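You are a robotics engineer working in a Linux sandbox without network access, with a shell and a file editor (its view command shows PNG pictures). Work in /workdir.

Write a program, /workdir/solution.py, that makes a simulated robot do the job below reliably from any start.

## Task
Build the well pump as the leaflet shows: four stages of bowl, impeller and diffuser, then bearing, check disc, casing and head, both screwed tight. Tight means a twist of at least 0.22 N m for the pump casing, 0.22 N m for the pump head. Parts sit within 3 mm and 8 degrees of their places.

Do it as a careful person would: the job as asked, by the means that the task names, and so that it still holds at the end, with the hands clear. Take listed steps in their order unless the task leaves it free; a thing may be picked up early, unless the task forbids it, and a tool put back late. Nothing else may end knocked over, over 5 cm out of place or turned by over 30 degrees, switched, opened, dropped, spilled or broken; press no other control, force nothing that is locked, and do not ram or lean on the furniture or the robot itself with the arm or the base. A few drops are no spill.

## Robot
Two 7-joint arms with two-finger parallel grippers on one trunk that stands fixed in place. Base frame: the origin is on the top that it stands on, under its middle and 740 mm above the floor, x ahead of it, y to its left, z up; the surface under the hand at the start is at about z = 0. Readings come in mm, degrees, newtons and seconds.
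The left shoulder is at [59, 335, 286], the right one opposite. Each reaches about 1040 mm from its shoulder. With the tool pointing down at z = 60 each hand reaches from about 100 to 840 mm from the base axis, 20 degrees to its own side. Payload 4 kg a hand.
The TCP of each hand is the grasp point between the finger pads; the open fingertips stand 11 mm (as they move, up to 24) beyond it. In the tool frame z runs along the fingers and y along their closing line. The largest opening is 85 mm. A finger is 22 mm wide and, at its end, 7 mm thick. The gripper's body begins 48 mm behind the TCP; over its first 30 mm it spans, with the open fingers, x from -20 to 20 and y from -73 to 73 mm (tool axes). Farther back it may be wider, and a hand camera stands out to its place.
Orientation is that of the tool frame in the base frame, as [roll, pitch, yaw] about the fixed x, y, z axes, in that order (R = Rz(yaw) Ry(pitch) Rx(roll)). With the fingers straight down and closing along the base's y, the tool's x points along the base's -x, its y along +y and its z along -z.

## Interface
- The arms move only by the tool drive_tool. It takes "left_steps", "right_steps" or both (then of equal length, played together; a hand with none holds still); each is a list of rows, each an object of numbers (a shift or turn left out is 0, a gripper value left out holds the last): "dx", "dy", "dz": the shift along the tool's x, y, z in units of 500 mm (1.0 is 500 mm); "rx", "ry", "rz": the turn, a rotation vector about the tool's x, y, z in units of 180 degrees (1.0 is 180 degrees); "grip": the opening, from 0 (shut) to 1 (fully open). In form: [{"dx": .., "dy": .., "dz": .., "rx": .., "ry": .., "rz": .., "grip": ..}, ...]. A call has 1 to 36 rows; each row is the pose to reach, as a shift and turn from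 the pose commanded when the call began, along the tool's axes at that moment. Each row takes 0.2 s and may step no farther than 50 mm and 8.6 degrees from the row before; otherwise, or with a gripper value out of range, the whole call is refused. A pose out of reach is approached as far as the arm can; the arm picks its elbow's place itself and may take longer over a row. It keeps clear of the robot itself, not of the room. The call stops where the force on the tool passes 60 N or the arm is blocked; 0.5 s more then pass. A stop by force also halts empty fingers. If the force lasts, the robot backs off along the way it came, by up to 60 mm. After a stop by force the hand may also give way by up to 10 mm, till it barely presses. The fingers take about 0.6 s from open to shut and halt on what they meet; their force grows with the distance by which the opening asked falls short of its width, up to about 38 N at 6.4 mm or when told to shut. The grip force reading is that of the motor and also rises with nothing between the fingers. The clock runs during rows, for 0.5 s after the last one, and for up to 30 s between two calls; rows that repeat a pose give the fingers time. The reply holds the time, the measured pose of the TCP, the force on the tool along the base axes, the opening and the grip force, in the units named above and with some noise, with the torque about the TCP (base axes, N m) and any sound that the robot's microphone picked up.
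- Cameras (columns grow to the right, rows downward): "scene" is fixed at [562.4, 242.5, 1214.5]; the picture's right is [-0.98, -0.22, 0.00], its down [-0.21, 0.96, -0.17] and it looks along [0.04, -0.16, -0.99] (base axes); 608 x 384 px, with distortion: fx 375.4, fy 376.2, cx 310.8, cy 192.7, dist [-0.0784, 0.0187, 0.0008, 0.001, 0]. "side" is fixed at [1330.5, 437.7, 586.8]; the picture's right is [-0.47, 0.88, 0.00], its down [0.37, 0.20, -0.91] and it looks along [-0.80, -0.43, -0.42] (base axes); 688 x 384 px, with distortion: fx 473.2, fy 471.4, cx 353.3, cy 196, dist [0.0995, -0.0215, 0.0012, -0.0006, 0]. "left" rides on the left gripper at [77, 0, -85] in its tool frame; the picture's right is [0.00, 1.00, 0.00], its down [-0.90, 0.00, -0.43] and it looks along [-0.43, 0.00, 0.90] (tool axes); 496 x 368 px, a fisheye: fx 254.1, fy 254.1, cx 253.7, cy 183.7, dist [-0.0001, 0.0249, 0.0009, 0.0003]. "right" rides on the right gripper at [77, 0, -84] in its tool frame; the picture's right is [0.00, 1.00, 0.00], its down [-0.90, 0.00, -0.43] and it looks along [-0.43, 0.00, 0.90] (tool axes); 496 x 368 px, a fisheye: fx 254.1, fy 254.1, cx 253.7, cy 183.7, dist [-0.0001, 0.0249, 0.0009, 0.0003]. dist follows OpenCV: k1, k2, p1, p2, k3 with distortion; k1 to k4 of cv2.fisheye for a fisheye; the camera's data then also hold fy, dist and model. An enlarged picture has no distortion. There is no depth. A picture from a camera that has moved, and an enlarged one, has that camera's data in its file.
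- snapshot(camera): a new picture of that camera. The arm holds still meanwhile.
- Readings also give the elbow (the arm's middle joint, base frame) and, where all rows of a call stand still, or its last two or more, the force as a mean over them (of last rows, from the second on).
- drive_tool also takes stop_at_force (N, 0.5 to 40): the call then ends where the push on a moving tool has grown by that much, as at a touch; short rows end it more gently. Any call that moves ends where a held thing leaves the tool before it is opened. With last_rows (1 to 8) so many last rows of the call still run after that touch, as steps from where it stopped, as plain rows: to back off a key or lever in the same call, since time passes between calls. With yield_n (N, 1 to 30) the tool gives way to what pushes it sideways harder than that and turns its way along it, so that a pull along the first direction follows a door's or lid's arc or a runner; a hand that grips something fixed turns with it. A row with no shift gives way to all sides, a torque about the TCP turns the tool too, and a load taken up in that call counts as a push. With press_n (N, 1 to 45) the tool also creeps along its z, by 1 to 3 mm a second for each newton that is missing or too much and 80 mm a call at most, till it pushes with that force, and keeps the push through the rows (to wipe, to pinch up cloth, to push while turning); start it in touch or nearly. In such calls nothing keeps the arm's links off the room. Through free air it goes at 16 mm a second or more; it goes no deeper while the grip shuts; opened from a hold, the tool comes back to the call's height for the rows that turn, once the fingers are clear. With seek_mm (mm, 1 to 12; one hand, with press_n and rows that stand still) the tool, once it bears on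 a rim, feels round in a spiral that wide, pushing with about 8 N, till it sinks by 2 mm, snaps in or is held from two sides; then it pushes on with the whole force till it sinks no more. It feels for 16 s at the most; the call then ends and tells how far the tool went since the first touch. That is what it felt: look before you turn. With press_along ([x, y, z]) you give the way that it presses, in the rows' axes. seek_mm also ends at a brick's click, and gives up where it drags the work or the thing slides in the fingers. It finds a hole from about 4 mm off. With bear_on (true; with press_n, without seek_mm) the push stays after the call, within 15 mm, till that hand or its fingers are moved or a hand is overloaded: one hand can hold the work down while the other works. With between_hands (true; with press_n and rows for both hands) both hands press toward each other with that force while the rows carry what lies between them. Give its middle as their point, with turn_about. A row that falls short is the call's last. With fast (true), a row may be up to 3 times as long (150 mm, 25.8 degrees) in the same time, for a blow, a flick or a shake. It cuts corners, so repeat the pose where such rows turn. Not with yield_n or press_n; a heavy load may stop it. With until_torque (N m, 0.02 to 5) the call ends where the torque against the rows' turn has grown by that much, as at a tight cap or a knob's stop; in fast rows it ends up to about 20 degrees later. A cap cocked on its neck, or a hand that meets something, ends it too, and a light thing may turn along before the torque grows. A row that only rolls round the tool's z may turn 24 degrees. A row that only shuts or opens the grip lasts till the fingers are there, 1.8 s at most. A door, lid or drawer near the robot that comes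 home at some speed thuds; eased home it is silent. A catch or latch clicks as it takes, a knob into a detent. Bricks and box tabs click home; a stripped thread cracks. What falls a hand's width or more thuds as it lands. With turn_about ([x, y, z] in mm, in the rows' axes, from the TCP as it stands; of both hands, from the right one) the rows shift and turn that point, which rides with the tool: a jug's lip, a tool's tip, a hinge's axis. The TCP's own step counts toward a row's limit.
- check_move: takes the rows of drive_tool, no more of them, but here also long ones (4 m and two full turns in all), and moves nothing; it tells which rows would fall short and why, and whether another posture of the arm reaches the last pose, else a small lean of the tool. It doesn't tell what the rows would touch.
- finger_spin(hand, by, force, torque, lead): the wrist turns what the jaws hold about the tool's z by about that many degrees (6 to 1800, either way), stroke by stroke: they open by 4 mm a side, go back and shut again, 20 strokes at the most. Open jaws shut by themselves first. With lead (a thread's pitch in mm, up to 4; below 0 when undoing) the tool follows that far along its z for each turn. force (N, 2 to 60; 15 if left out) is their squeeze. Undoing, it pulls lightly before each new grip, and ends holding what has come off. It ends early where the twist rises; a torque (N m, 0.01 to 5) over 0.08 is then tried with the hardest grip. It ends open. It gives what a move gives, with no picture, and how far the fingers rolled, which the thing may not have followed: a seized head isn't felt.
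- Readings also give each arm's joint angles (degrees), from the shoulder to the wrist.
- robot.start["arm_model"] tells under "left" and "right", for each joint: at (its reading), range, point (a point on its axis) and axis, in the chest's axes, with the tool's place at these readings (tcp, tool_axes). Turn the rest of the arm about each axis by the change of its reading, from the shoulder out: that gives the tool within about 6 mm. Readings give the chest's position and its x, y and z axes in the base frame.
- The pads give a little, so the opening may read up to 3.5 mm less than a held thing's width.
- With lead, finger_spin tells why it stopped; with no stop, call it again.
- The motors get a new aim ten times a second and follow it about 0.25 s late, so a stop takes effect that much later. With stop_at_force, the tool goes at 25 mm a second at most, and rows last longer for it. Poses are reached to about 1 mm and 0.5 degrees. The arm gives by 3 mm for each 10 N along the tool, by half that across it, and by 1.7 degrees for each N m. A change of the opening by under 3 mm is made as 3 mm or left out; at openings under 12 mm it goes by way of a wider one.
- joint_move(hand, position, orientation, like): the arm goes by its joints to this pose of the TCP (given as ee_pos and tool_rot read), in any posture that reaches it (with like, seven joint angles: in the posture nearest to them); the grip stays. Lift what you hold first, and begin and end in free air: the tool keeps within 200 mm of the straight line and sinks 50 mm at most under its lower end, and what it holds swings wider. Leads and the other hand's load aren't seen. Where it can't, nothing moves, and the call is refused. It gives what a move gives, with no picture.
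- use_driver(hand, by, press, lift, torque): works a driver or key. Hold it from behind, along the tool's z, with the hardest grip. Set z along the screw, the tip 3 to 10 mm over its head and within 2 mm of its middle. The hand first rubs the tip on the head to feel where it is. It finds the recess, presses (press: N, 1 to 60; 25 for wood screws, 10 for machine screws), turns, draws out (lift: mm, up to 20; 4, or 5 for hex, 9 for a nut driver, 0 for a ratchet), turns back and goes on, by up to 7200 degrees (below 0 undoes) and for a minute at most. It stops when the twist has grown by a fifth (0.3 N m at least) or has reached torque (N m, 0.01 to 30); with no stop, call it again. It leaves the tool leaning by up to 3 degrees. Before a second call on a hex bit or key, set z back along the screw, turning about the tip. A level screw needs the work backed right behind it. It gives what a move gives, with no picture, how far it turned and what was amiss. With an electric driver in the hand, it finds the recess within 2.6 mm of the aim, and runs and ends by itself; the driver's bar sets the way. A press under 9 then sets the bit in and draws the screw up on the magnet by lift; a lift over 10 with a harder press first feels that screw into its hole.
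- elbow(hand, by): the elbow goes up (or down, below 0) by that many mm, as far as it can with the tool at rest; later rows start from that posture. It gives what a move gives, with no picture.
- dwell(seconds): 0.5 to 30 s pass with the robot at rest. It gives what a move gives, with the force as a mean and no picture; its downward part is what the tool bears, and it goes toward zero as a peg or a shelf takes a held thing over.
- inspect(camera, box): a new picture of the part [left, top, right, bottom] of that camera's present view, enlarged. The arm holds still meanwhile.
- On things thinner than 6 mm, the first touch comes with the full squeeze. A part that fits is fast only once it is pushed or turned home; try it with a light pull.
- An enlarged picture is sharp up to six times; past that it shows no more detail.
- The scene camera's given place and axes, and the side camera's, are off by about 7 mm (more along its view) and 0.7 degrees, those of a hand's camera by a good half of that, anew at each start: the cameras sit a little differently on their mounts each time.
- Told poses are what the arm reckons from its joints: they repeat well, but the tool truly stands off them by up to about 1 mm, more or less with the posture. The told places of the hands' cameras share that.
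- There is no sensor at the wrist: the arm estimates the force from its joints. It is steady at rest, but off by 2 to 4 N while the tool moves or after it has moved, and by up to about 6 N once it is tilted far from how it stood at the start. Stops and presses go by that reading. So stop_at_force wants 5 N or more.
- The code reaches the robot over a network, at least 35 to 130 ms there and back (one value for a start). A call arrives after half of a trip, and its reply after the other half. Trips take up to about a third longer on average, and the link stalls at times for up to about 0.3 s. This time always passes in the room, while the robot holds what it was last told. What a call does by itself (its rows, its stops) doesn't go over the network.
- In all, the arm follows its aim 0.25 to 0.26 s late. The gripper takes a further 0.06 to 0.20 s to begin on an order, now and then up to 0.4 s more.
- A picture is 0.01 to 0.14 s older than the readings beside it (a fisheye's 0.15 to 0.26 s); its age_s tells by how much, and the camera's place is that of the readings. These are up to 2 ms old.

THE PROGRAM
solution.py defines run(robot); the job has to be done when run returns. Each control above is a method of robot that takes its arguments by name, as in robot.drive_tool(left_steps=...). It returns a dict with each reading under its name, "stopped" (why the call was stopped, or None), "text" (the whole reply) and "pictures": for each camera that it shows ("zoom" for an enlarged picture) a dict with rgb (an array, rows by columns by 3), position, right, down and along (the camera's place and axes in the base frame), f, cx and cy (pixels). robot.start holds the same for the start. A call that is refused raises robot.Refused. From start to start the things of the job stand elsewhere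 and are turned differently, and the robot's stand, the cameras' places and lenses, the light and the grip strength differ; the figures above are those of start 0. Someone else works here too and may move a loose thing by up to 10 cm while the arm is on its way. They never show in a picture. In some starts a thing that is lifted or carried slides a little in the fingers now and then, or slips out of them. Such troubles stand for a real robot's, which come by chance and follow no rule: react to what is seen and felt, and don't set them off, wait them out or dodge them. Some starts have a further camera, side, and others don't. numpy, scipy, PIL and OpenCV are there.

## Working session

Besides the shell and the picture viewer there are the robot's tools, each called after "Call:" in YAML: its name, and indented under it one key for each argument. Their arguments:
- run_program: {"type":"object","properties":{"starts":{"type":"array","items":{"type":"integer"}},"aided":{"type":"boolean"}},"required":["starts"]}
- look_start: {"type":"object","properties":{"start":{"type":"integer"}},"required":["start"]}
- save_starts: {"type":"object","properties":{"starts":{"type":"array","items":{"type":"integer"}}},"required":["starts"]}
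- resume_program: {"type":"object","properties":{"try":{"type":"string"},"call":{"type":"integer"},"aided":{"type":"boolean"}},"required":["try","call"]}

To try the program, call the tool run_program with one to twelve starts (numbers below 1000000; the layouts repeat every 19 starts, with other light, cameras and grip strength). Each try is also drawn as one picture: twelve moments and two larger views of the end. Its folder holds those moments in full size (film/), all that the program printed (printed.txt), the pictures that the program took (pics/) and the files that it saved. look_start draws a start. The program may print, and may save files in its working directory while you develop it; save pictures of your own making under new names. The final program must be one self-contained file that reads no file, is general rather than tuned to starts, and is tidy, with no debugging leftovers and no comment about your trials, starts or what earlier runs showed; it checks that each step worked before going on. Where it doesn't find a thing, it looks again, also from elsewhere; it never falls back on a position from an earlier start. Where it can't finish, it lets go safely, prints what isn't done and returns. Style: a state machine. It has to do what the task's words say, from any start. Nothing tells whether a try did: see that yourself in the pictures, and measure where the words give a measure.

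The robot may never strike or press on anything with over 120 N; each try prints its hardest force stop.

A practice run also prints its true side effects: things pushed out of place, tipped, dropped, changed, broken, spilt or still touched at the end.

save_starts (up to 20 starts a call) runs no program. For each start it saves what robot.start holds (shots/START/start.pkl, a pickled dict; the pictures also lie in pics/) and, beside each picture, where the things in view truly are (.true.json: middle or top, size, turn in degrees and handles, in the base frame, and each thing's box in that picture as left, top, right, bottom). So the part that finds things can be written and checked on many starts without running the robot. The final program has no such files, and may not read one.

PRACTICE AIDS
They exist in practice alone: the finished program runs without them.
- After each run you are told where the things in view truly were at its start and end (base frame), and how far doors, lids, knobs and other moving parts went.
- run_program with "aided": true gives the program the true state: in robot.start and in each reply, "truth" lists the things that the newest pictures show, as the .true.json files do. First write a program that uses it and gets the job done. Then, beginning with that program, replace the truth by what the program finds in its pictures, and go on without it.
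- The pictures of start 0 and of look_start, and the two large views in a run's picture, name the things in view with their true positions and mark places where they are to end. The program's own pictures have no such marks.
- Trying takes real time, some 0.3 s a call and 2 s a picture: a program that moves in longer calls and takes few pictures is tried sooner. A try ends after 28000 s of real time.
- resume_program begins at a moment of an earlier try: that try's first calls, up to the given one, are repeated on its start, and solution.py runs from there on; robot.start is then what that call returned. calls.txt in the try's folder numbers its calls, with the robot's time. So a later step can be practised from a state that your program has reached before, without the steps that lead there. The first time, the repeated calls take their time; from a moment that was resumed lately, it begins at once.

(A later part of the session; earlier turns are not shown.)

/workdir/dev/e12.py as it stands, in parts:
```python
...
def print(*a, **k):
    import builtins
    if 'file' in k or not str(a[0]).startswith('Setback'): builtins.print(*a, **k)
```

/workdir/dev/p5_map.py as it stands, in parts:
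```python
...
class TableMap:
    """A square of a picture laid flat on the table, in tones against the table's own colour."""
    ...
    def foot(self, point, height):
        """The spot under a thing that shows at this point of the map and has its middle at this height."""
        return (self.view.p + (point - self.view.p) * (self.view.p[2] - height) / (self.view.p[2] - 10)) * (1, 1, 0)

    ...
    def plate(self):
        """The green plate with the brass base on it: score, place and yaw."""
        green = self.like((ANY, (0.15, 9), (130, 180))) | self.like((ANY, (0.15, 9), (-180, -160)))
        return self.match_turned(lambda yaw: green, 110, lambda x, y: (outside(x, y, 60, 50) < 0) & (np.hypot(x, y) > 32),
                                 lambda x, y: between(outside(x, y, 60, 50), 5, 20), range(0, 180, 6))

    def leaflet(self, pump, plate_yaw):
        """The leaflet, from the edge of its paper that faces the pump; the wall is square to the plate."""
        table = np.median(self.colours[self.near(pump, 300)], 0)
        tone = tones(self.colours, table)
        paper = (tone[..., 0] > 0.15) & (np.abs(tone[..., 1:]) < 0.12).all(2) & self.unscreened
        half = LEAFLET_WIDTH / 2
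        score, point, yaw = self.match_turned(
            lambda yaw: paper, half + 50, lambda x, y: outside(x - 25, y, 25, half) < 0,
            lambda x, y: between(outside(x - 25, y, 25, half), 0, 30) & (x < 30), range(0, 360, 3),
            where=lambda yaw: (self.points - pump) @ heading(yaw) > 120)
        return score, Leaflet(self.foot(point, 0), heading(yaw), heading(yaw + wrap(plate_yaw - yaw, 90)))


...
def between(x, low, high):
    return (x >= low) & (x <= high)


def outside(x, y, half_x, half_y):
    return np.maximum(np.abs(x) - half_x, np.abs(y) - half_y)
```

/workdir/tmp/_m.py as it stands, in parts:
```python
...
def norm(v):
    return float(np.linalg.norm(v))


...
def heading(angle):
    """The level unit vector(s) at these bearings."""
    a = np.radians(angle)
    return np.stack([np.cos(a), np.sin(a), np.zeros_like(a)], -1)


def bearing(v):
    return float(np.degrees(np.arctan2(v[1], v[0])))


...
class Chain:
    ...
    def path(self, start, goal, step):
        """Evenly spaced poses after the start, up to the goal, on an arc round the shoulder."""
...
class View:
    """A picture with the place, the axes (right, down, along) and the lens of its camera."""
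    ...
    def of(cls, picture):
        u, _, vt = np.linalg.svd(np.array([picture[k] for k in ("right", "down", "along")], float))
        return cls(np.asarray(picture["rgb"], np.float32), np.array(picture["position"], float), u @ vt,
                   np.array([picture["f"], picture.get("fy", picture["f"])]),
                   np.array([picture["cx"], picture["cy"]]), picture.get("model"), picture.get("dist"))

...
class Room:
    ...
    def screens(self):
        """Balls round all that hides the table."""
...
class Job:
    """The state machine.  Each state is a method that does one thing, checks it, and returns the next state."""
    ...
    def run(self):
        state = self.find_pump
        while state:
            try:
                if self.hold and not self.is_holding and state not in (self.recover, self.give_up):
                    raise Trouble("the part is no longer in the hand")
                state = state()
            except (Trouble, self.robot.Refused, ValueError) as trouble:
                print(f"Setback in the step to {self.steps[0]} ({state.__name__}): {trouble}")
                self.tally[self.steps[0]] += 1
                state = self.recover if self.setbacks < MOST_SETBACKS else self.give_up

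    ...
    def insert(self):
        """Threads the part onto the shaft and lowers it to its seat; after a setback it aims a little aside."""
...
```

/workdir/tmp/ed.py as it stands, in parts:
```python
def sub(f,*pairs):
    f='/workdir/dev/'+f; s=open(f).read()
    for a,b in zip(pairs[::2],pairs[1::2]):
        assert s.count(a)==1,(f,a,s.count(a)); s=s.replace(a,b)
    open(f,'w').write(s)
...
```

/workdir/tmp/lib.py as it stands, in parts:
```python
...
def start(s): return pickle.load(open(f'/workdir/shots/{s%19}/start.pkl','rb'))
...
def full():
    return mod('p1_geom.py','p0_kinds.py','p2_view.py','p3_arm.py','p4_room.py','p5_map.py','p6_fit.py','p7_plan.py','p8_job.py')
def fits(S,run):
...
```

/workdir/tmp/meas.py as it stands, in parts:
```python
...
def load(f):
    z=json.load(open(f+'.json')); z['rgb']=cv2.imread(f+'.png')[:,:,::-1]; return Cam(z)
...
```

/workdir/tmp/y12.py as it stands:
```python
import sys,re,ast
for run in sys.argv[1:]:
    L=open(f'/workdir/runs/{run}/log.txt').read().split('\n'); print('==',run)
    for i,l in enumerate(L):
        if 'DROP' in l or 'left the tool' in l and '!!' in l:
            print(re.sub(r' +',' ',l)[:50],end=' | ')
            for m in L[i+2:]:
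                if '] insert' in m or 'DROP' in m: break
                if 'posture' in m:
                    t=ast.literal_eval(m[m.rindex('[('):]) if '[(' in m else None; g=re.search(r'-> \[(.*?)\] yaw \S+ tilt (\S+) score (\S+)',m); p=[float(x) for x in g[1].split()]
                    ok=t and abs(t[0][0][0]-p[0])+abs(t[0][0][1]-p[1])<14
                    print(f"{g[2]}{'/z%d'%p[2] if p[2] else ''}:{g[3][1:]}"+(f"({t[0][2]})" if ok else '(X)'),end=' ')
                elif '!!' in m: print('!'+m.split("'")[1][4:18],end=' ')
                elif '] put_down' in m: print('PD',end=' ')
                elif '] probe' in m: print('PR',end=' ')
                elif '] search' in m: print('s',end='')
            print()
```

View /workdir/tmp/a.png

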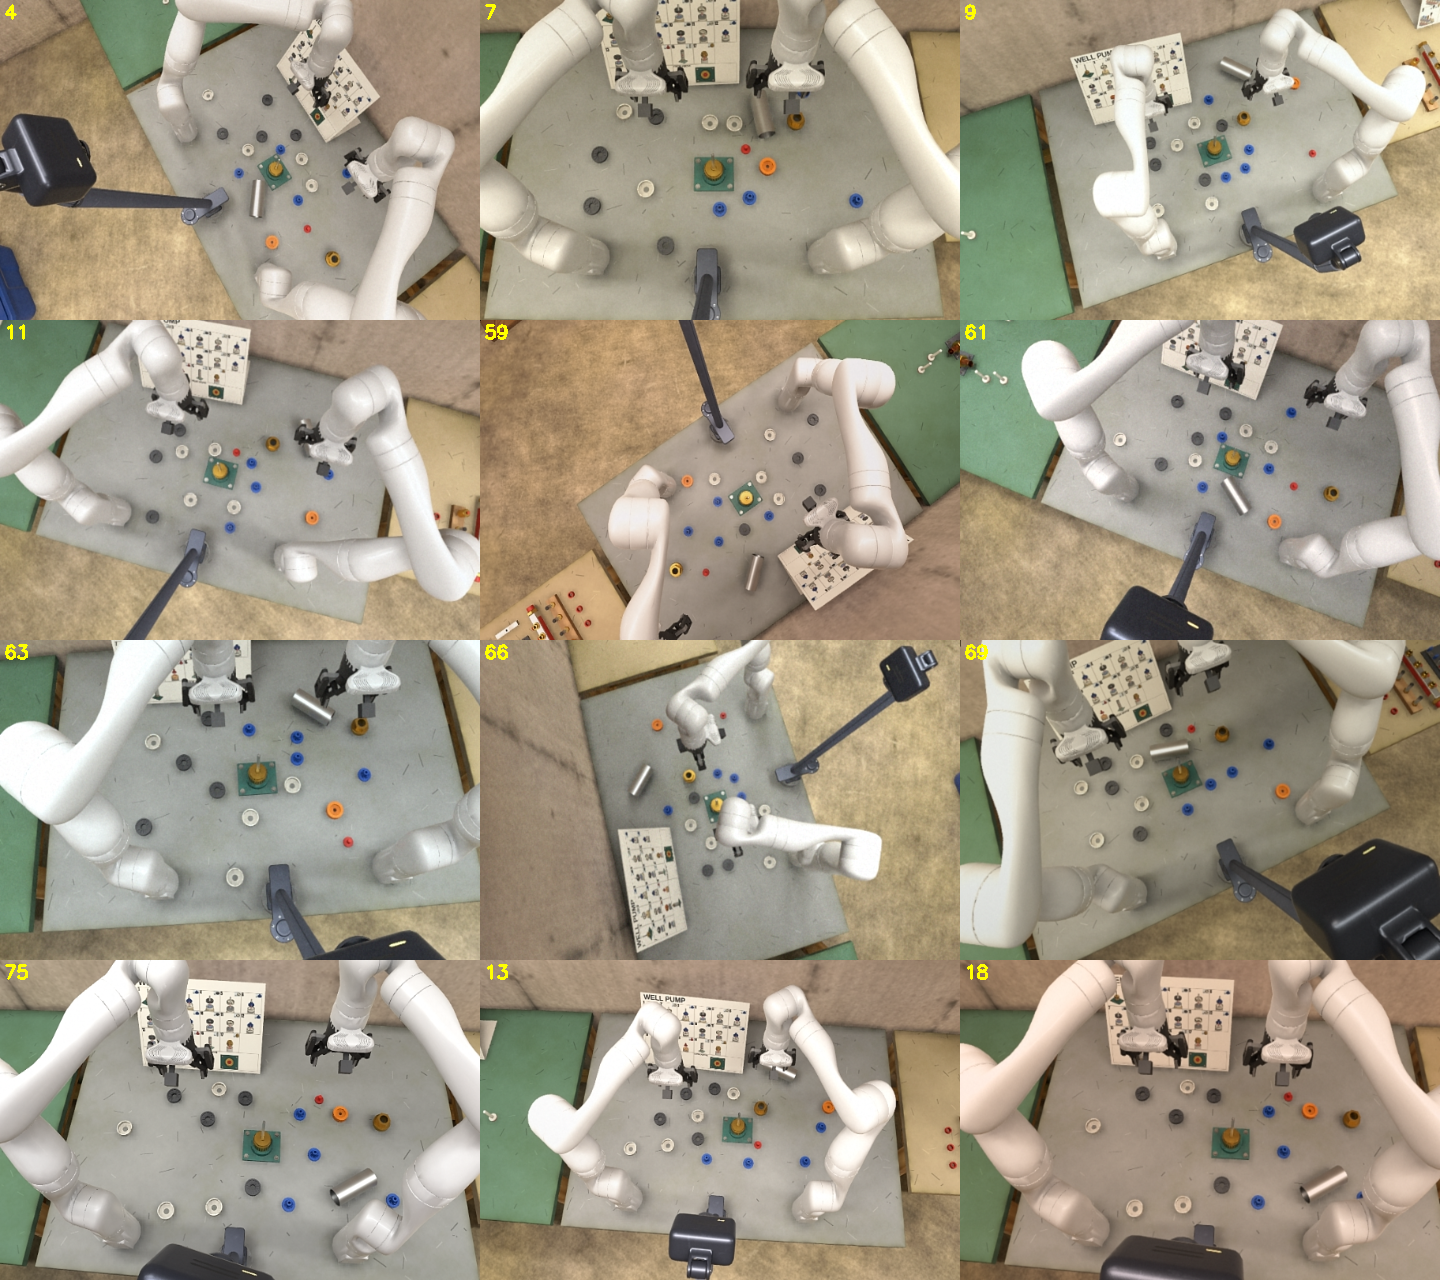

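```bash
cd /workdir && cat tmp/ed.py && python3 - <<'E'
import sys; sys.path.insert(0,'/workdir/tmp')
from ed import *
sub('p5_map.py','''            lambda x, y: between(outside(x - 25, y, 25, half), 0, 30) & (x < 30), range(0, 360, 3),
            where=lambda yaw: (self.points - pump) @ heading(yaw) > 120)
''','''            lambda x, y: between(outside(x - 25, y, 25, half), 0, 30) & (x < 30),
            [plate_yaw + side + askew for side in range(0, 360, 90) for askew in range(-12, 13, 3)],
            where=lambda yaw: between((self.points - pump) @ heading(yaw), 170, 350))
''')
E
cat > tmp/z1.py <<'E'
import sys,os; sys.path.insert(0,'/workdir/tmp')
from lib import *
S=full()
class R: pass
for s in list(range(19))+list(range(57,77)):
    r=R(); r.start=pickle.load(open(f'/workdir/shots/{s}/start.pkl','rb')); j=S.Job(r); o=[]
    for cam in ('scene','left','right'):
        v=S.View.of(r.start['pictures'][cam]); M=S.TableMap(v,[450,0],660,j.room.screens(),cell=4.)
        sp,p1,y1=M.plate()
        if cam=='scene': p,y=p1,y1
        sc,L=M.leaflet(p,y); o.append(f'pl {sp:.2f} {S.norm(p1-p):3.0f} lf {sc:.2f} {L.foot[0]:4.0f} {L.foot[1]:4.0f} {S.bearing(L.back):4.0f} d{(L.foot-p)@L.back:.0f}')
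    print(f'{s:2d}',' | '.join(o))
E
python3 tmp/z1.py
```

```text
def sub(f,*pairs):
    f='/workdir/dev/'+f; s=open(f).read()
    for a,b in zip(pairs[::2],pairs[1::2]):
        assert s.count(a)==1,(f,a,s.count(a)); s=s.replace(a,b)
    open(f,'w').write(s)
def cut(f,a,b,new):
    f='/workdir/dev/'+f; s=open(f).read(); i=s.index(a); j=s.index(b,i) if b else len(s); open(f,'w').write(s[:i]+new+s[j:])
 0 pl 0.76   0 lf 0.77  711 -268  -87 d292 | pl 0.65  13 lf 0.57  649 -287  -87 d307 | pl 0.60   9 lf 0.76  726 -273  -87 d298
 1 pl 0.78   0 lf 0.76  583  109    3 d258 | pl 0.79  20 lf 0.79  594   90    3 d268 | pl 0.64  14 lf 0.61  599  112    3 d274
 2 pl 0.78   0 lf 0.75  592  142   -3 d275 | pl 0.18   4 lf 0.32  540   72   78 d178 | pl 0.68  17 lf 0.65  573  139   -0 d267
 3 pl 0.69   0 lf 0.69  594  205   -0 d252 | pl 0.71   0 lf 0.74  600  201   -0 d258 | pl 0.59   8 lf 0.76  591  212   -0 d249
 4 pl 0.73   0 lf 0.61  542  187   -0 d264 | pl 0.65  22 lf 0.79  562  190   -3 d273 | pl 0.65  16 lf 0.77  567  205   -3 d277
 5 pl 0.73   0 lf 0.73  586   85    6 d251 | pl 0.68  11 lf 0.63  584   91    3 d243 | pl 0.75   9 lf 0.73  588   96    6 d254
 6 pl 0.73   0 lf 0.73  611  278   -0 d277 | pl 0.71  23 lf 0.70  624  249   -0 d290 | pl 0.62  33 lf 0.56  617  252   -3 d273
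 7 pl 0.79   0 lf 0.61    6  408  171 d349 | pl 0.70  13 lf 0.64  581  104    3 d292 | pl 0.69  13 lf 0.69  588  130    3 d301
 8 pl 0.71   0 lf 0.68  616  267   -6 d243 | pl 0.61  22 lf 0.79  607  248   -6 d236 | pl 0.77  28 lf 0.77  611  270   -6 d237
 9 pl 0.77   0 lf 0.32  720  373   90 d349 | pl 0.61  20 lf 0.70  592  273   -6 d231 | pl 0.72  11 lf 0.67  593  289   -6 d230
10 pl 0.76   0 lf 0.74  614  250   -3 d254 | pl 0.68   8 lf 0.61  621  229   -6 d248 | pl 0.70   8 lf 0.58  634  354   -6 d248
11 pl 0.76   0 lf 0.28  570  179   -0 d280 | pl 0.75  29 lf 0.73  568  186    3 d287 | pl 0.63  32 lf 0.74  568  206    3 d288
12 pl 0.73   0 lf 0.67  599  223    3 d266 | pl 0.69   8 lf 0.68  605  179    3 d270 | pl 0.73  12 lf 0.80  603  181    3 d267
13 pl 0.78   0 lf 0.41  595  137   -3 d247 | pl 0.70  11 lf 0.74  605  144   -3 d256 | pl 0.69  11 lf 0.77  599  147   -3 d250
14 pl 0.66   0 lf 0.76  618  205    3 d269 | pl 0.70  13 lf 0.78  603  203    3 d254 | pl 0.76  20 lf 0.65  601  216    3 d253
15 pl 0.79   0 lf 0.73  569  359   -0 d223 | pl 0.73  13 lf 0.69  572  361   -0 d226 | pl 0.59  13 lf 0.73  586  390   -0 d240
16 pl 0.79   0 lf 0.76  744 -240  -84 d281 | pl 0.66  24 lf 0.49  621 -264  -84 d292 | pl 0.59  26 lf 0.75  735 -263  -84 d302
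17 pl 0.79   0 lf 0.79  720 -261  -93 d255 | pl 0.68  13 lf 0.48  499  314   84 d308 | pl 0.47  11 lf 0.74  751 -263  -93 d256
18 pl 0.76   0 lf 0.51  604  146   -0 d266 | pl 0.69  20 lf 0.75  605  161   -0 d267 | pl 0.77  28 lf 0.63  609  179   -0 d271
57 pl 0.77   0 lf 0.75  702 -305  -90 d289 | pl 0.68  24 lf 0.59  669 -279  -87 d272 | pl 0.61  24 lf 0.72  735 -273  -87 d270
58 pl 0.75   0 lf 0.74  592  110    3 d262 | pl 0.79  14 lf 0.76  595   94    3 d264 | pl 0.67  18 lf 0.70  600  106    3 d270
59 pl 0.75   0 lf 0.22  577  -71  -12 d278 | pl 0.66  11 lf 0.78  586  122   -0 d292 | pl 0.70   9 lf 0.39  545 -272  -90 d208
60 pl 0.79   0 lf 0.78  635  209   -0 d257 | pl 0.74  32 lf 0.65  592  201   -0 d214 | pl 0.69  40 lf 0.74  588  219   -0 d210
61 pl 0.76   0 lf 0.69  -22  283  171 d350 | pl 0.77  14 lf 0.79  567  182   -3 d271 | pl 0.52  14 lf 0.72  567  188   -3 d270
62 pl 0.71   0 lf 0.75  561   88    3 d247 | pl 0.63  27 lf 0.65  581   94    3 d267 | pl 0.79  24 lf 0.75  584   91    6 d277
63 pl 0.76   0 lf 0.19  616  278   78 d302 | pl 0.75  20 lf 0.66  613  242   -0 d255 | pl 0.70  22 lf 0.62  617  260   -0 d259
64 pl 0.77   0 lf 0.72  579  130    3 d296 | pl 0.62   8 lf 0.79  583  107    3 d299 | pl 0.66   8 lf 0.80  579  127    3 d296
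65 pl 0.77   0 lf 0.71  603  310   -6 d242 | pl 0.63  20 lf 0.72  612  256   -6 d256 | pl 0.82  34 lf 0.57  614  261   -6 d257
66 pl 0.23   0 lf 0.73  579  284   -6 d219 | pl 0.73  18 lf 0.61  601  270   -6 d242 | pl 0.71  23 lf 0.78  600  280   -6 d240
67 pl 0.63   0 lf 0.72  630  268   -6 d246 | pl 0.62  20 lf 0.65  618  233   -3 d251 | pl 0.74  17 lf 0.74  612  259   -6 d229
68 pl 0.79   0 lf 0.77  568  198    3 d284 | pl 0.73  16 lf 0.79  553  178    3 d269 | pl 0.59  20 lf 0.76  564  198    3 d280
69 pl 0.75   0 lf 0.32   51  431  180 d307 | pl 0.70  20 lf 0.68  593  200    3 d243 | pl 0.75  20 lf 0.76  596  184    3 d245
70 pl 0.67   0 lf 0.75  581  125   -3 d245 | pl 0.67  27 lf 0.74  604  132   -3 d267 | pl 0.78  17 lf 0.61  596  150   -3 d258
71 pl 0.64   0 lf 0.74  602  197    3 d273 | pl 0.70   6 lf 0.73  604  198    3 d275 | pl 0.66   9 lf 0.74  600  210    3 d273
72 pl 0.78   0 lf 0.74  575  366   -0 d225 | pl 0.68  14 lf 0.77  567  353   -0 d217 | pl 0.70  11 lf 0.71  568  365   -0 d218
73 pl 0.77   0 lf 0.77  715 -270  -84 d289 | pl 0.65   9 lf 0.37  712 -486    6 d182 | pl 0.58   6 lf 0.75  739 -258  -84 d280
74 pl 0.80   0 lf 0.80  763 -240  -93 d255 | pl 0.66  40 lf 0.49  641 -265  -96 d277 | pl 0.50  31 lf 0.71  759 -267  -93 d281
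75 pl 0.78   0 lf 0.34  592  170   -0 d262 | pl 0.66  18 lf 0.74  609  152   -0 d279 | pl 0.69  16 lf 0.77  612  185   -0 d282
76 pl 0.74   0 lf 0.75  681 -272  -87 d295 | pl 0.65  25 lf 0.48  649 -296  -87 d317 | pl 0.54  22 lf 0.71  731 -279  -87 d304
```

```bash
cd /workdir && grep -h "Setback" runs/03*/printed.txt | sed 's/Setback in the step to //' | cut -c1-210 | sed 's/[0-9]\+/N/g' | sort | uniq -c | sort -rn | head -40; grep -h '!!' runs/035*/log.txt | sed 's/^\[[^]]*\]//' | cut -c1-170 | sed 's/[0-9]\+/N/g' | cut -c1-130 | sort | uniq -c | sort -rn | head -20
```

```text
     28 put on the diffuser (choose): The truth value of an array with more than one element is ambiguous. Use a.any() or a.all()
     25 put on the impeller (choose): The truth value of an array with more than one element is ambiguous. Use a.any() or a.all()
     21 put on the casing (choose): The truth value of an array with more than one element is ambiguous. Use a.any() or a.all()
     19 put on the bowl (choose): The truth value of an array with more than one element is ambiguous. Use a.any() or a.all()
      8 put on the check disc (choose): The truth value of an array with more than one element is ambiguous. Use a.any() or a.all()
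      6 put on the bearing (choose): The truth value of an array with more than one element is ambiguous. Use a.any() or a.all()
      5 put on the head (choose): The truth value of an array with more than one element is ambiguous. Use a.any() or a.all()
      5 put on the casing (insert): it sticks N mm over its seat
      4 put on the impeller (grasp): the fingers shut to N mm
      4 put on the bowl (grasp): the fingers shut to N mm
      2 put on the diffuser (grasp): the fingers shut to N mm
      2 put on the check disc (check): it does not rest on its seat
      1 put on the impeller (grasp): the fingers met something on their way down
      1 put on the impeller (grasp): stopped in row N (right hand): the held thing left the tool; the commanded pose is now the measured one
      1 put on the impeller (carry): stopped in row N (right hand): the held thing left the tool; the commanded pose is now the measured one
      1 put on the head (grasp): the fingers met something on their way down
      1 put on the diffuser (survey): the left hand fell short
      1 put on the diffuser (grasp): stopped in row N (left hand): the held thing left the tool; the commanded pose is now the measured one
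      1 put on the diffuser (carry): stopped in row N (left hand): the held thing left the tool; the commanded pose is now the measured one
      1 put on the check disc (grasp): the fingers met something on their way down
      1 put on the casing (grasp): stopped in row N (right hand): the held thing left the tool; the commanded pose is now the measured one
      1 put on the casing (carry): stopped in row N (right hand): the held thing left the tool; the commanded pose is now the measured one
      1 put on the bowl (survey): it found no way there; nothing moved
      1 put on the bowl (put_down): stopped in row N (left hand): the held thing left the tool; the commanded pose is now the measured one
      7     !! Trouble('stopped in row N (left hand): the force on the tool passed its limit at N N (the readings are from after the stop)
      3     !! Refused('it found no way there; nothing moved') [-N.N   N.N  N.N] N.N [  N.N -N.N -N.  N.N -N.N  N.N  N.N]
      2     !! Trouble('there is no room to take it') [N.N -N.N N.N] N.N [ N.N  N.N -N.N  N.N  N.N  N.N  -N.N]
      2     !! Trouble('there is no room to take it') [N.N -N.N N.N] N.N [ N.N  N.N -N.N  N.N  N.N  N.N  -N. ]
      2     !! Trouble('no such part is to be seen') [N.N N.N N.N] N.N [ N.N N.N  N.N N.N -N.N N.   N.N]
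      1     !! Trouble('there is no room to take it') [N.N -N.N N.N] N.N [ N.N  N.N -N.N  N.N  N.N  N.N -N.N]
      1     !! Trouble('there is no room to take it') [N.N -N.N N.N] N.N [ N.N  N.N -N.N  N.N  N.N  N.   -N.N]
      1     !! Trouble('there is no room to take it') [N.N -N.N N.N] N.N [ N.N  N.N -N.N  N.   N.N  N.N  -N.N]
      1     !! Trouble('there is no room to take it') [N.N -N.N N.N] N.N [  N.N  N.N -N.N  N.N  -N.N  N.N  N.N]
      1     !! Trouble('there is no room to take it') [N.N -N.  N.N] N.N [ N.N  N.N -N.N  N.N   N.N  N.N -N.N]
      1     !! Trouble('there is no room to take it') [ N.N  -N.N N.N] N.N [ N.N  N.N -N.N N.N -N.N  N.N  N.N]
      1     !! Trouble('there is no room to take it') [ N.  -N.N  N.N] N.N [ N.N  N.  -N.  N.N  N.N  N.N -N.N]
      1     !! Trouble('the left hand fell short') [-N.N   N.N  N.N] N.N [  N.N -N.N -N.N N.N -N.N  N.N  N.N]
      1     !! Trouble('the fingers shut to N mm') [N.N N.N  N.N] N.N [N.N N.N N.N N.N N.N N.N N.N]
      1     !! Trouble('the fingers shut to N mm') [N.N N.N  N.N] N.N [N.N N.N -N.N N.N N.N N.N N.N]
      1     !! Trouble('the fingers shut to N mm') [N.N N.N  N.N] N.N [N.N N.N -N.N N.N N.N N.N N. ]
      1     !! Trouble('the fingers shut to N mm') [N.N N.N  N.N] N.N [-N.N  N.N -N.N N.   N.  -N.N  N.N]
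      1     !! Trouble('the fingers shut to N mm') [N.N N.N  N.N] N.N [  N.N   N.N   N.N   N.N  -N.N   N.N -N.N]
      1     !! Trouble('the fingers shut to N mm') [N.N N.   N.N] N.N [N.N N.N -N.N N.N N.N N.N N.N]
      1     !! Trouble('the fingers shut to N mm') [N.N -N.N  N.N] N.N [ N.N  N.N  N.N N.N  N.N -N.N -N.N]
```

```bash
cd /workdir && grep -l "no way there" runs/03*/log.txt; grep -h -B6 -A3 "no way there" runs/035*/log.txt | grep -v "   seen" | cut -c1-250 | head -60; python3 tmp/y12.py runs/035_* | cut -c1-260 | head -120
```

```text
runs/034_start32/log.txt
runs/035_start41/log.txt
runs/035_start52/log.txt
[1193 1988s] search 9 bowl l [-35.8 252.  305. ] az -142 lean 30 gap 85.0
[1194 1991s]    text drive_tool ["left hand out of reach, approached as far as the arm can: row 10 (row 10: the arm would meet the robot's body; short by 11.0 mm and 3.0 degrees)"]
[1194 1991s]    !! Trouble('the left hand fell short') [-112.4   46.5  306.1] 85.0 [  9.9 -71.4 -38.4 117.4 -54.1  92.4  18.6]
[1194 1991s] recover 9 bowl l [-112.4   46.5  306.1] az -72 lean 30 gap 85.0
[1196 1994s] survey 9 bowl l [-112.5   47.3  306.3] az -72 lean 30 gap 85.0
[1197 1995s]    text drive_tool ["left hand out of reach, approached as far as the arm can: row 1 (row 1: the arm would meet the robot's body; short by 9.0 mm and 0.0 degrees)"]
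[1197 1995s]    !! Refused('it found no way there; nothing moved') [-112.5   47.3  320.6] 85.0 [  9.6 -70.3 -37.  115.5 -53.1  93.8  18.6]
[1197 1995s] recover 9 bowl l [-112.5   47.3  320.6] az -72 lean 30 gap 85.0
[1199 1999s] survey 9 bowl l [-112.6   47.3  320.5] az -72 lean 30 gap 85.0
[1199 1999s]    !! Refused('it found no way there; nothing moved') [-112.6   47.3  320.5] 85.0 [  9.7 -70.3 -37.  115.5 -53.1  93.8  18.6]
[1199 1999s] recover 9 bowl l [-112.6   47.3  320.5] az -72 lean 30 gap 85.0
[1201 2002s] survey 9 bowl l [-112.6   47.3  320.5] az -72 lean 30 gap 85.0
[1201 2002s]    !! Refused('it found no way there; nothing moved') [-112.6   47.3  320.5] 85.0 [  9.7 -70.3 -37.  115.5 -53.1  93.8  18.6]
[1201 2002s] recover 9 bowl l [-112.6   47.3  320.5] az -72 lean 30 gap 85.0
[1203 2006s] survey 9 bowl l [-112.6   47.3  320.5] az -72 lean 30 gap 85.0
--
[739 1271s]    feel -18.0 7 True F [ 1.9 -1.1  0. ] part [-187.5  -68.3   -0.2]
[741 1274s] review 9 bowl l [ 155.  -127.2  263.9] az -78 lean 30 gap 27.7
[741 1274s] choose 9 bowl l [ 155.  -127.2  263.9] az -78 lean 30 gap 27.7
[741 1274s]    !! Trouble('there is no room to take it') [ 155.  -127.2  263.9] 27.7 [ 17.3  31.  -87.  114.8  60.2  46.8 -54.8]
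[741 1274s] recover 9 bowl l [ 155.  -127.2  263.9] az -78 lean 30 gap 27.7
[743 1289s] survey 9 bowl l [ 155.  -127.1  263.8] az -78 lean 30 gap 35.7
[744 1290s]    !! Refused('it found no way there; nothing moved') [ 154.4 -127.4  330.2] 35.7 [ 12.1  29.9 -96.7 106.2  51.9  56.9 -46.2]
[744 1290s] recover 9 bowl l [ 154.4 -127.4  330.2] az -78 lean 30 gap 35.7
[746 1294s] survey 9 bowl l [ 154.4 -127.4  330.1] az -78 lean 30 gap 43.7Traceback (most recent call last):
  File "/workdir/tmp/y12.py", line 3, in <module>
    L=open(f'/workdir/runs/{run}/log.txt').read().split('\n'); print('==',run)
      ~~~~^^^^^^^^^^^^^^^^^^^^^^^^^^^^^^^^
FileNotFoundError: [Errno 2] No such file or directory: '/workdir/runs/runs/035_start38/log.txt'
```

```bash
cd /workdir && grep -h -B8 -A8 "no way there" runs/034_start32/log.txt | grep -v "   seen" | cut -c1-250 | head -40;  grep -h -A12 "no way there" runs/035_start52/log.txt | grep -v "   seen" | cut -c1-250 | head -20; python3 tmp/y12.py $(cd runs; ls -d 035_*) | cut -c1-330 | head -120
```

```text
[0 0s] find_pump 0 bowl l [337.4 166.4 408.4] az -180 lean -0 gap 85.2
[3 16s] calibrate 0 bowl l [294.1 329.  358.8] az -0 lean 25 gap 85.2
[10 30s]    share 0.99 views 3
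[19 48s]    share 0.98 views 3
[19 48s]    cal ([2.21, 0.75, 0.78, -0.13, -0.09, -0.02], [344.41, -64.83, 0.0], np.float64(89.84)) ([-2.91, -1.87, 4.44, -0.02, 0.01, -0.02], [344.98, -64.41, 0.0], np.float64(89.74)) Leaflet(foot=array([601.9, 141.5,   0. ]), back=array([ 1. , -0.1
[19 48s] survey 0 bowl l [349.5 -49.3 246.4] az -104 lean 35 gap 85.2
[20 49s]    !! Refused('it found no way there; nothing moved') [349.4 -49.9 330.7] 85.2 [ -15.9   52.8 -102.3   95.7   40.2   63.2   20. ]
[20 49s] recover 0 bowl l [349.4 -49.9 330.7] az -104 lean 35 gap 85.2
[22 53s] survey 0 bowl l [349.5 -49.8 330.3] az -104 lean 35 gap 85.2
[744 1290s]    !! Refused('it found no way there; nothing moved') [ 154.4 -127.4  330.2] 35.7 [ 12.1  29.9 -96.7 106.2  51.9  56.9 -46.2]
[744 1290s] recover 9 bowl l [ 154.4 -127.4  330.2] az -78 lean 30 gap 35.7
[746 1294s] survey 9 bowl l [ 154.4 -127.4  330.1] az -78 lean 30 gap 43.7
[756 1299s]    parts [('impe', 158, -134), ('diff', 169, 184), ('bear', 370, -306), ('head', 493, -190), ('casi', 576, -318), ('bowl', 419, -189), ('chec', 277, 130)]
[756 1299s] choose 9 bowl l [294.4 328.6 358.7] az 0 lean 25 gap 43.7
== 035_start38
[65 115s] DROP impeller [ -3.7 4.3 263.3] | PR 0:.98(0) 
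[285 390s] DROP bowl [ -2.3 2.7 253. ] | PR 
[380 509s] DROP diffuser [108.8 -19.1 254.4] | 180:.85(X) 0:.92(X) 
== 035_start41
[48 90s] DROP bowl [ 0.4 5.2 253.2] | PR 0:.99(0) 
[108 184s] DROP impeller [ 16.2 -16.7 264.7] | PR 0:.99(0) 
[201 297s] DROP diffuser [ -2.5 -4.2 255.4] | PR 0:.90(0) 
[277 413s] DROP bowl [-56.1 360.8 252.5] | 0:.00(0) 
[337 499s] DROP impeller [ 14.8 -31.3 263.5] | PR 128:.85(127) 0:.98(0) 
== 035_start50
[68 118s] DROP impeller [ -1.6 6.8 263.7] | PR 0:.91(0) 0:.96(0) 
[195 298s] DROP bowl [ -2.8 -3.7 253.6] | PR 0:.99(0) 
[328 478s] DROP bowl [ 31.5 71.2 254.1] | 180:.00(180) 0:.99(0) 
[912 1552s] !! Trouble('stopped in row 5 (right ha | 90:.65(X) 90:.97(90) PD 180:.00(X) PD 90:.96(90) PD 0:.95(0) 
[1028 1829s] DROP check disc [ 59.3 -40.8 263.8] | 0:.96(0) 
[1082 1904s] DROP casing [ 29.7 -0.1 348.4] | PR 90:.94(90) !e is no room t 90:.91(90) !e is no room t 90:.93(90) !e is no room t 90:.88(90) !e is no room t 90:.89(90) !e is no room t 90:.84(90) !e is no room t 90:.82(90) !e is no room t 
== 035_start52
[92 140s] DROP impeller [ 0.6 7.4 264.2] | PR 0:.98(0) 
[190 260s] DROP diffuser [ -3.4 4.1 255.8] | PR 0:.94(0) 
[249 348s] DROP bowl [ -3.1 2.7 252.5] | PR 0:.97(0) 
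[357 487s] DROP diffuser [ -2.7 4.1 255.8] | PR 
[835 1406s] DROP diffuser [ -1.1 -2.9 256.3] | PR sss180:.62(X) !fingers met so ss180:.64(X) !e is no room t sss87:.77(X) 0:.58(X) !fingers shut t 0:.67(X) !fingers met so 0:.66(X) !e is no room t ss0:.64(X) !e is no room t ss91:.73(X) 0:.67(X) !fingers shut t 
== 035_start53
[70 116s] DROP impeller [ 22.7 -59.7 263.8] | 0:.93(0) 
[153 212s] DROP diffuser [ -4.6 -2.7 254.6] | PR 0:.87(0) 
[214 299s] DROP bowl [ 0.2 3.7 252.9] | PR 180:.00(X) 0:.99(X) 
[331 462s] DROP diffuser [ 53.2 107.4 255. ] | 180:.97(X) 0:.81(X) 
[390 547s] DROP bowl [ -0.4 4. 253.1] | PR 0:.98(X) 
[445 636s] DROP impeller [-74.7 3.1 263.7] | 0:.97(X) 
[661 962s] DROP bearing [ -1.7 3.7 253.6] | PR 0:.98(0) 
[725 1062s] DROP check disc [-86.9 -87.4 260.1] | 0:.64(66) !fingers met so 0:.99(0) 90:.97(90) 
[796 1191s] DROP casing [ -51.6 -146.4 348.2] | 90:.90(90) 
[860 1373s] DROP head [ 83.2 -163.2 262.2] | 0:.93(0) 
== 035_start54
[59 110s] DROP impeller [ -2.5 5.7 263.9] | PR 0:.96(0) !fingers shut t 0:.98(0) 
[181 253s] DROP diffuser [ -3. 2.7 255.7] | PR 180:.00(180) 0:.84(0) 
[241 338s] !! Trouble('stopped in row 7 (left hand | 0:.99(0) 
[270 372s] DROP bowl [ -3.9 2.9 253.1] | PR 0:.98(0) 
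[415 583s] DROP bowl [100.2 9.9 251.1] | 180:.00(180) PD 0:.00(0) 
[485 692s] DROP impeller [ -3.7 5.4 264.7] | PR 128:.80(127) PD 128:.79(127) PD 127:.80(125) PD 127:.80(125) PD 0:.99(0) 90:.61(X) 
== 035_start55
[143 203s] DROP diffuser [ -3.7 2.2 256.2] | PR 0:.89(0) 
[204 289s] DROP bowl [ 25.2 15.5 253.3] | PR 0:.00(0) 
[265 373s] DROP impeller [-72.8 -35.1 264.7] | 0:.95(0) 
[350 467s] !! Trouble('stopped in row 6 (left hand | 0:.82(X) 
[427 575s] DROP impeller [-41.1 -91.3 263.2] | 0:.97(X) 
[595 893s] DROP impeller [-24.3 9.3 263.2] | PR 0:.96(0) 
== 035_start56
[43 76s] DROP bowl [ -4. 2.2 254. ] | PR 92:.65(X) 90:.79(X) 0:.99(0) 
[218 314s] DROP impeller [ 49.3 -46.7 263.4] | 0:.97(0) 
[392 518s] DROP diffuser [ -3.1 -5.2 253.7] | PR 0:.92(0) 
```

```bash
cd /workdir && grep -n -E "parts|DROP|search|!!|posture|pick" runs/035_start41/log.txt | cut -c1-260 | sed -n 1,70p; ls runs/035_start41
```

```text
15:[30 57s]    parts [('bowl', 221, 47), ('bowl', 219, 432), ('impe', 395, -212), ('bear', 290, -319), ('casi', 626, -236), ('bowl', 292, -198), ('bowl', 228, -44), ('impe', 526, 45), ('impe', 419, -15), ('impe', 358, 146), ('chec', 464, 73), ('diff', 442, 409
17:[30 57s]    pick left [ 292.4 -198.7    0. ] bowl az -36 lean 30 up 30 cpu 1.0
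21:[35 70s]    pick left [228.2 -44.2   0. ] bowl az -111 lean 30 up 30 cpu 0.8
24:[40 78s]    posture bowl [227.9 -47.5   0. ] -> [228.3 -47.7   0. ] yaw 0 tilt 0 score 1.00 [([227.0, -49.0, 7.0], 127.0, 0)]
27:[48 90s] DROP bowl [  0.4   5.2 253.2]
38:[61 101s]    parts [('bowl', 219, 432), ('impe', 395, -212), ('bear', 290, -319), ('casi', 624, -236), ('bowl', 292, -198), ('bowl', 222, 46), ('impe', 419, -14), ('impe', 526, 44), ('impe', 356, 147), ('chec', 465, 72), ('diff', 391, 261), ('diff', 441, 40
45:[76 132s]    pick right [251.6 143.1   0. ] bowl az 68 lean 30 up 30 cpu 0.2
48:[84 145s]    posture bowl [251.5 140.7   0. ] -> [252.7 140.6   0. ] yaw 0 tilt 0 score 0.99 [([252.0, 141.0, 7.0], -157.0, 0)]
58:[97 169s]    pick right [421.1 -22.5   0. ] impeller az 55 lean 30 up 30 cpu 0.1
61:[103 174s]    posture impeller [421.6 -23.9   0. ] -> [421.3 -26.1   0. ] yaw 0 tilt 0 score 0.99 [([420.0, -26.0, 12.0], 74.0, 0)]
63:[108 184s] DROP impeller [ 16.2 -16.7 264.7]
74:[121 192s]    parts [('bowl', 221, 47), ('bowl', 219, 432), ('impe', 358, 146), ('diff', 443, 409), ('diff', 509, 286), ('diff', 525, 164), ('diff', 391, 260), ('impe', 396, -211), ('impe', 526, 29), ('impe', 659, -75), ('chec', 465, 58), ('bear', 291, -318
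80:[135 222s]    pick right [527.2  37.3   0. ] impeller az 38 lean 30 up 30 cpu 0.1
83:[141 228s]    posture impeller [530.8  36.8   0. ] -> [530.9  35.8   0. ] yaw 0 tilt 0 score 0.99 [([530.0, 36.0, 12.0], -19.0, 0)]
95:[191 282s]    pick right [389.3 258.5   0. ] diffuser az 61 lean 30 up 30 cpu 0.1
98:[195 286s]    posture diffuser [389.9 260.2   0. ] -> [390.  260.2   0. ] yaw 0 tilt 0 score 0.86 [([389.0, 260.0, 7.0], -163.0, 0)]
101:[201 297s] DROP diffuser [ -2.5  -4.2 255.4]
112:[214 305s]    parts [('bowl', 221, 47), ('bowl', 219, 432), ('impe', 352, 146), ('diff', 443, 409), ('diff', 511, 286), ('diff', 525, 164), ('diff', 417, 134), ('impe', 397, -212), ('impe', 660, -75), ('chec', 466, 58), ('bear', 289, -318), ('casi', 623, -
118:[226 332s]    pick right [525.7 161.1   0. ] diffuser az 47 lean 30 up 30 cpu 0.1
121:[232 337s]    posture diffuser [526.7 160.7   0. ] -> [525.6 160.5   0. ] yaw 19 tilt 0 score 0.90 [([525.0, 161.0, 7.0], 118.0, 0)]
131:[250 366s]    pick right [222.6  48.6   0. ] bowl az 112 lean 30 up 30 cpu 0.9
134:[256 373s]    posture bowl [222.6  47.1   0. ] -> [223.6  47.    0. ] yaw 0 tilt 0 score 1.00 [([222.0, 47.0, 7.0], 174.0, 0)]
136:[256 373s]    pick left [ 291.7 -198.4    0. ] bowl az -36 lean 30 up 30 cpu 1.3
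140:[263 388s]    pick left [219.5 432.4   0. ] bowl az -87 lean 30 up 30 cpu 2.3
143:[269 401s]    posture bowl [220.8 431.7   0. ] -> [220.8 431.8   0. ] yaw 0 tilt 0 score 1.00 [([220.0, 431.0, 7.0], -99.0, 0)]
146:[277 413s] DROP bowl [-56.1 360.8 252.5]
157:[290 424s]    parts [('casi', 271, 34), ('bowl', 223, 47), ('impe', 395, -212), ('impe', 660, -75), ('bear', 290, -318), ('casi', 624, -236), ('bowl', 292, -200), ('impe', 351, 146), ('chec', 466, 71), ('diff', 442, 408), ('diff', 510, 286), ('diff', 416, 
162:[295 433s]    pick left [ 292.1 -200.4    0. ] bowl az -36 lean 30 up 30 cpu 0.3
166:[300 442s]    pick left [250.6 423.7   0. ] bowl az -79 lean 30 up 30 cpu 1.4
169:[306 454s]    posture bowl [250.6 423.7   0. ] -> [249.9 421.5   0. ] yaw 0 tilt 0 score 1.00 [([249.0, 421.0, 7.0], -100.0, 0)]
179:[324 482s]    pick left [ 393.7 -209.     0. ] impeller az -58 lean 30 up 30 cpu 0.1
182:[329 487s]    posture impeller [ 398.  -210.9    0. ] -> [ 396.6 -209.3    0. ] yaw 0 tilt 0 score 0.93 [([396.0, -211.0, 12.0], 116.0, 0)]
185:[337 499s] DROP impeller [ 14.8 -31.3 263.5]
196:[350 509s]    parts [('casi', 271, 34), ('bowl', 223, 47), ('impe', 658, -75), ('impe', 262, -146), ('bear', 290, -318), ('head', 299, -214), ('casi', 624, -236), ('impe', 352, 146), ('chec', 465, 73), ('diff', 441, 408), ('diff', 509, 287), ('diff', 417, 
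202:[363 536s]    pick left [ 262.3 -150.9    0. ] impeller az -67 lean 30 up 30 cpu 0.1
205:[369 542s]    posture impeller [ 263.2 -148.4    0. ] -> [ 268.1 -150.5    0. ] yaw 339 tilt 128 score 0.85 [([267.0, -151.0, 13.0], -146.0, 127)]
207:[369 542s]    pick left [353.2 137.5   0. ] impeller az -108 lean 30 up 30 cpu 0.4
210:[375 551s]    posture impeller [352.4 140.4   0. ] -> [351.5 141.6   0. ] yaw 0 tilt 0 score 0.98 [([351.0, 141.0, 12.0], 104.0, 0)]
222:[421 601s]    pick left [513.6 282.2   0. ] diffuser az -6 lean 30 up 30 cpu 0.1
225:[427 609s]    posture diffuser [512.8 287.    0. ] -> [510.1 285.7   0. ] yaw 0 tilt 0 score 0.87 [([510.0, 285.0, 7.0], 70.0, 0)]
235:[443 635s]    pick left [223.6  47.    0. ] bowl az -180 lean 0 up 0 cpu 3.8
246:[459 671s]    pick left [657.4 -75.8   0. ] impeller az 26 lean 30 up 30 cpu 0.2
249:[465 678s]    posture impeller [653.5 -77.6   0. ] -> [654.9 -72.6   0. ] yaw 84 tilt 126 score 0.94 [([655.0, -73.0, 13.0], -154.0, 127)]
251:[465 678s]    pick left [ 268.1 -150.5    0. ] impeller az -201 lean 0 up -128 cpu 6.1
262:[487 734s]    posture impeller [481.4 192.7   0. ] -> [475.6 190.4   0. ] yaw 204 tilt 127 score 0.78 [([476.0, 190.0, 13.0], 84.0, 125)]
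264:[487 734s]    pick right [475.6 190.4   0. ] impeller az 204 lean -20 up 107 cpu 17.5
273:[499 786s]    pick right [ 414.3 -151.9    0. ] impeller az 72 lean 30 up 30 cpu 0.2
276:[505 793s]    posture impeller [ 414.8 -161.9    0. ] -> [ 415.6 -162.7    0. ] yaw 0 tilt 0 score 0.96 [([414.0, -163.0, 12.0], 57.0, 0)]
288:[545 838s]    pick right [417.2 138.4   0. ] diffuser az 8 lean 30 up 30 cpu 0.4
291:[548 843s]    posture diffuser [415.  135.1   0. ] -> [414.1 133.7   0. ] yaw 344 tilt 0 score 0.87 [([414.0, 133.0, 7.0], 165.0, 0)]
293:[548 843s]    pick left [414.1 133.7   0. ] diffuser az -74 lean 30 up 30 cpu 0.9
304:[568 880s]    pick left [414.1 133.7   0. ] diffuser az -74 lean 30 up 30 cpu 0.0
305:[568 880s] search 9 bowl l [344.6  41.2 281.1] az -86 lean 30 gap 62.3
315:[579 885s]    parts [('casi', 271, 34), ('impe', 654, -72), ('bear', 290, -318), ('casi', 624, -238), ('bowl', 292, -198), ('chec', 464, 72), ('diff', 442, 409)]
317:[579 885s]    pick left [ 292.8 -198.4    0. ] bowl az -36 lean 30 up 30 cpu 0.4
321:[584 897s]    pick left [ 292.8 -198.4    0. ] bowl az -36 lean 30 up 30 cpu 0.0
322:[584 897s] search 9 bowl l [ 289.7 -196.1  120.9] az -36 lean 30 gap 85.0
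325:[586 901s]    pick left [ 346.  -131.4    0. ] bowl az -73 lean 30 up 30 cpu 0.2
329:[589 906s]    pick right [ 695.3 -133.4    0. ] bowl az 62 lean 15 up 15 cpu 2.4
333:[596 921s]    pick right [ 695.3 -133.4    0. ] bowl az 62 lean 15 up 15 cpu 0.0
334:[596 921s] search 9 bowl r [ 696.5 -131.6  120.3] az 62 lean 15 gap 85.0
337:[601 928s]    pick left [153.5 587.6   0. ] bowl az -20 lean 30 up 30 cpu 1.1
340:[607 938s]    posture bowl [153.5 587.6   0. ] -> [144.6 598.8   0. ] yaw 0 tilt 180 score 0.42 [([345.0, 35.0, 70.0], -171.0, 0)]
342:[607 938s]    pick left [205.7 322.6   0. ] bowl az -138 lean 38 up 38 cpu 2.1
345:[613 950s]    posture bowl [205.7 322.6   0. ] -> [222.8 332.8   0. ] yaw 0 tilt 180 score 0.15 [([345.0, 35.0, 70.0], -171.0, 0)]
347:[613 950s]    pick left [205.7 322.6   0. ] bowl az -138 lean 38 up 38 cpu 0.0
348:[613 950s] search 9 bowl l [210.7 327.6 120.5] az -138 lean 38 gap 85.0
351:[618 958s]    pick left [388.4 449.    0. ] bowl az 95 lean 30 up 30 cpu 2.6
355:[623 970s]    pick left [388.4 449.    0. ] bowl az 95 lean 30 up 30 cpu 0.0
356:[623 970s] search 9 bowl l [388.8 444.4 120. ] az 95 lean 30 gap 85.0
calls.txt
film
film.png
fits.pkl
log.txt
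moves.pkl
pics
printed.txt
solution.py
```

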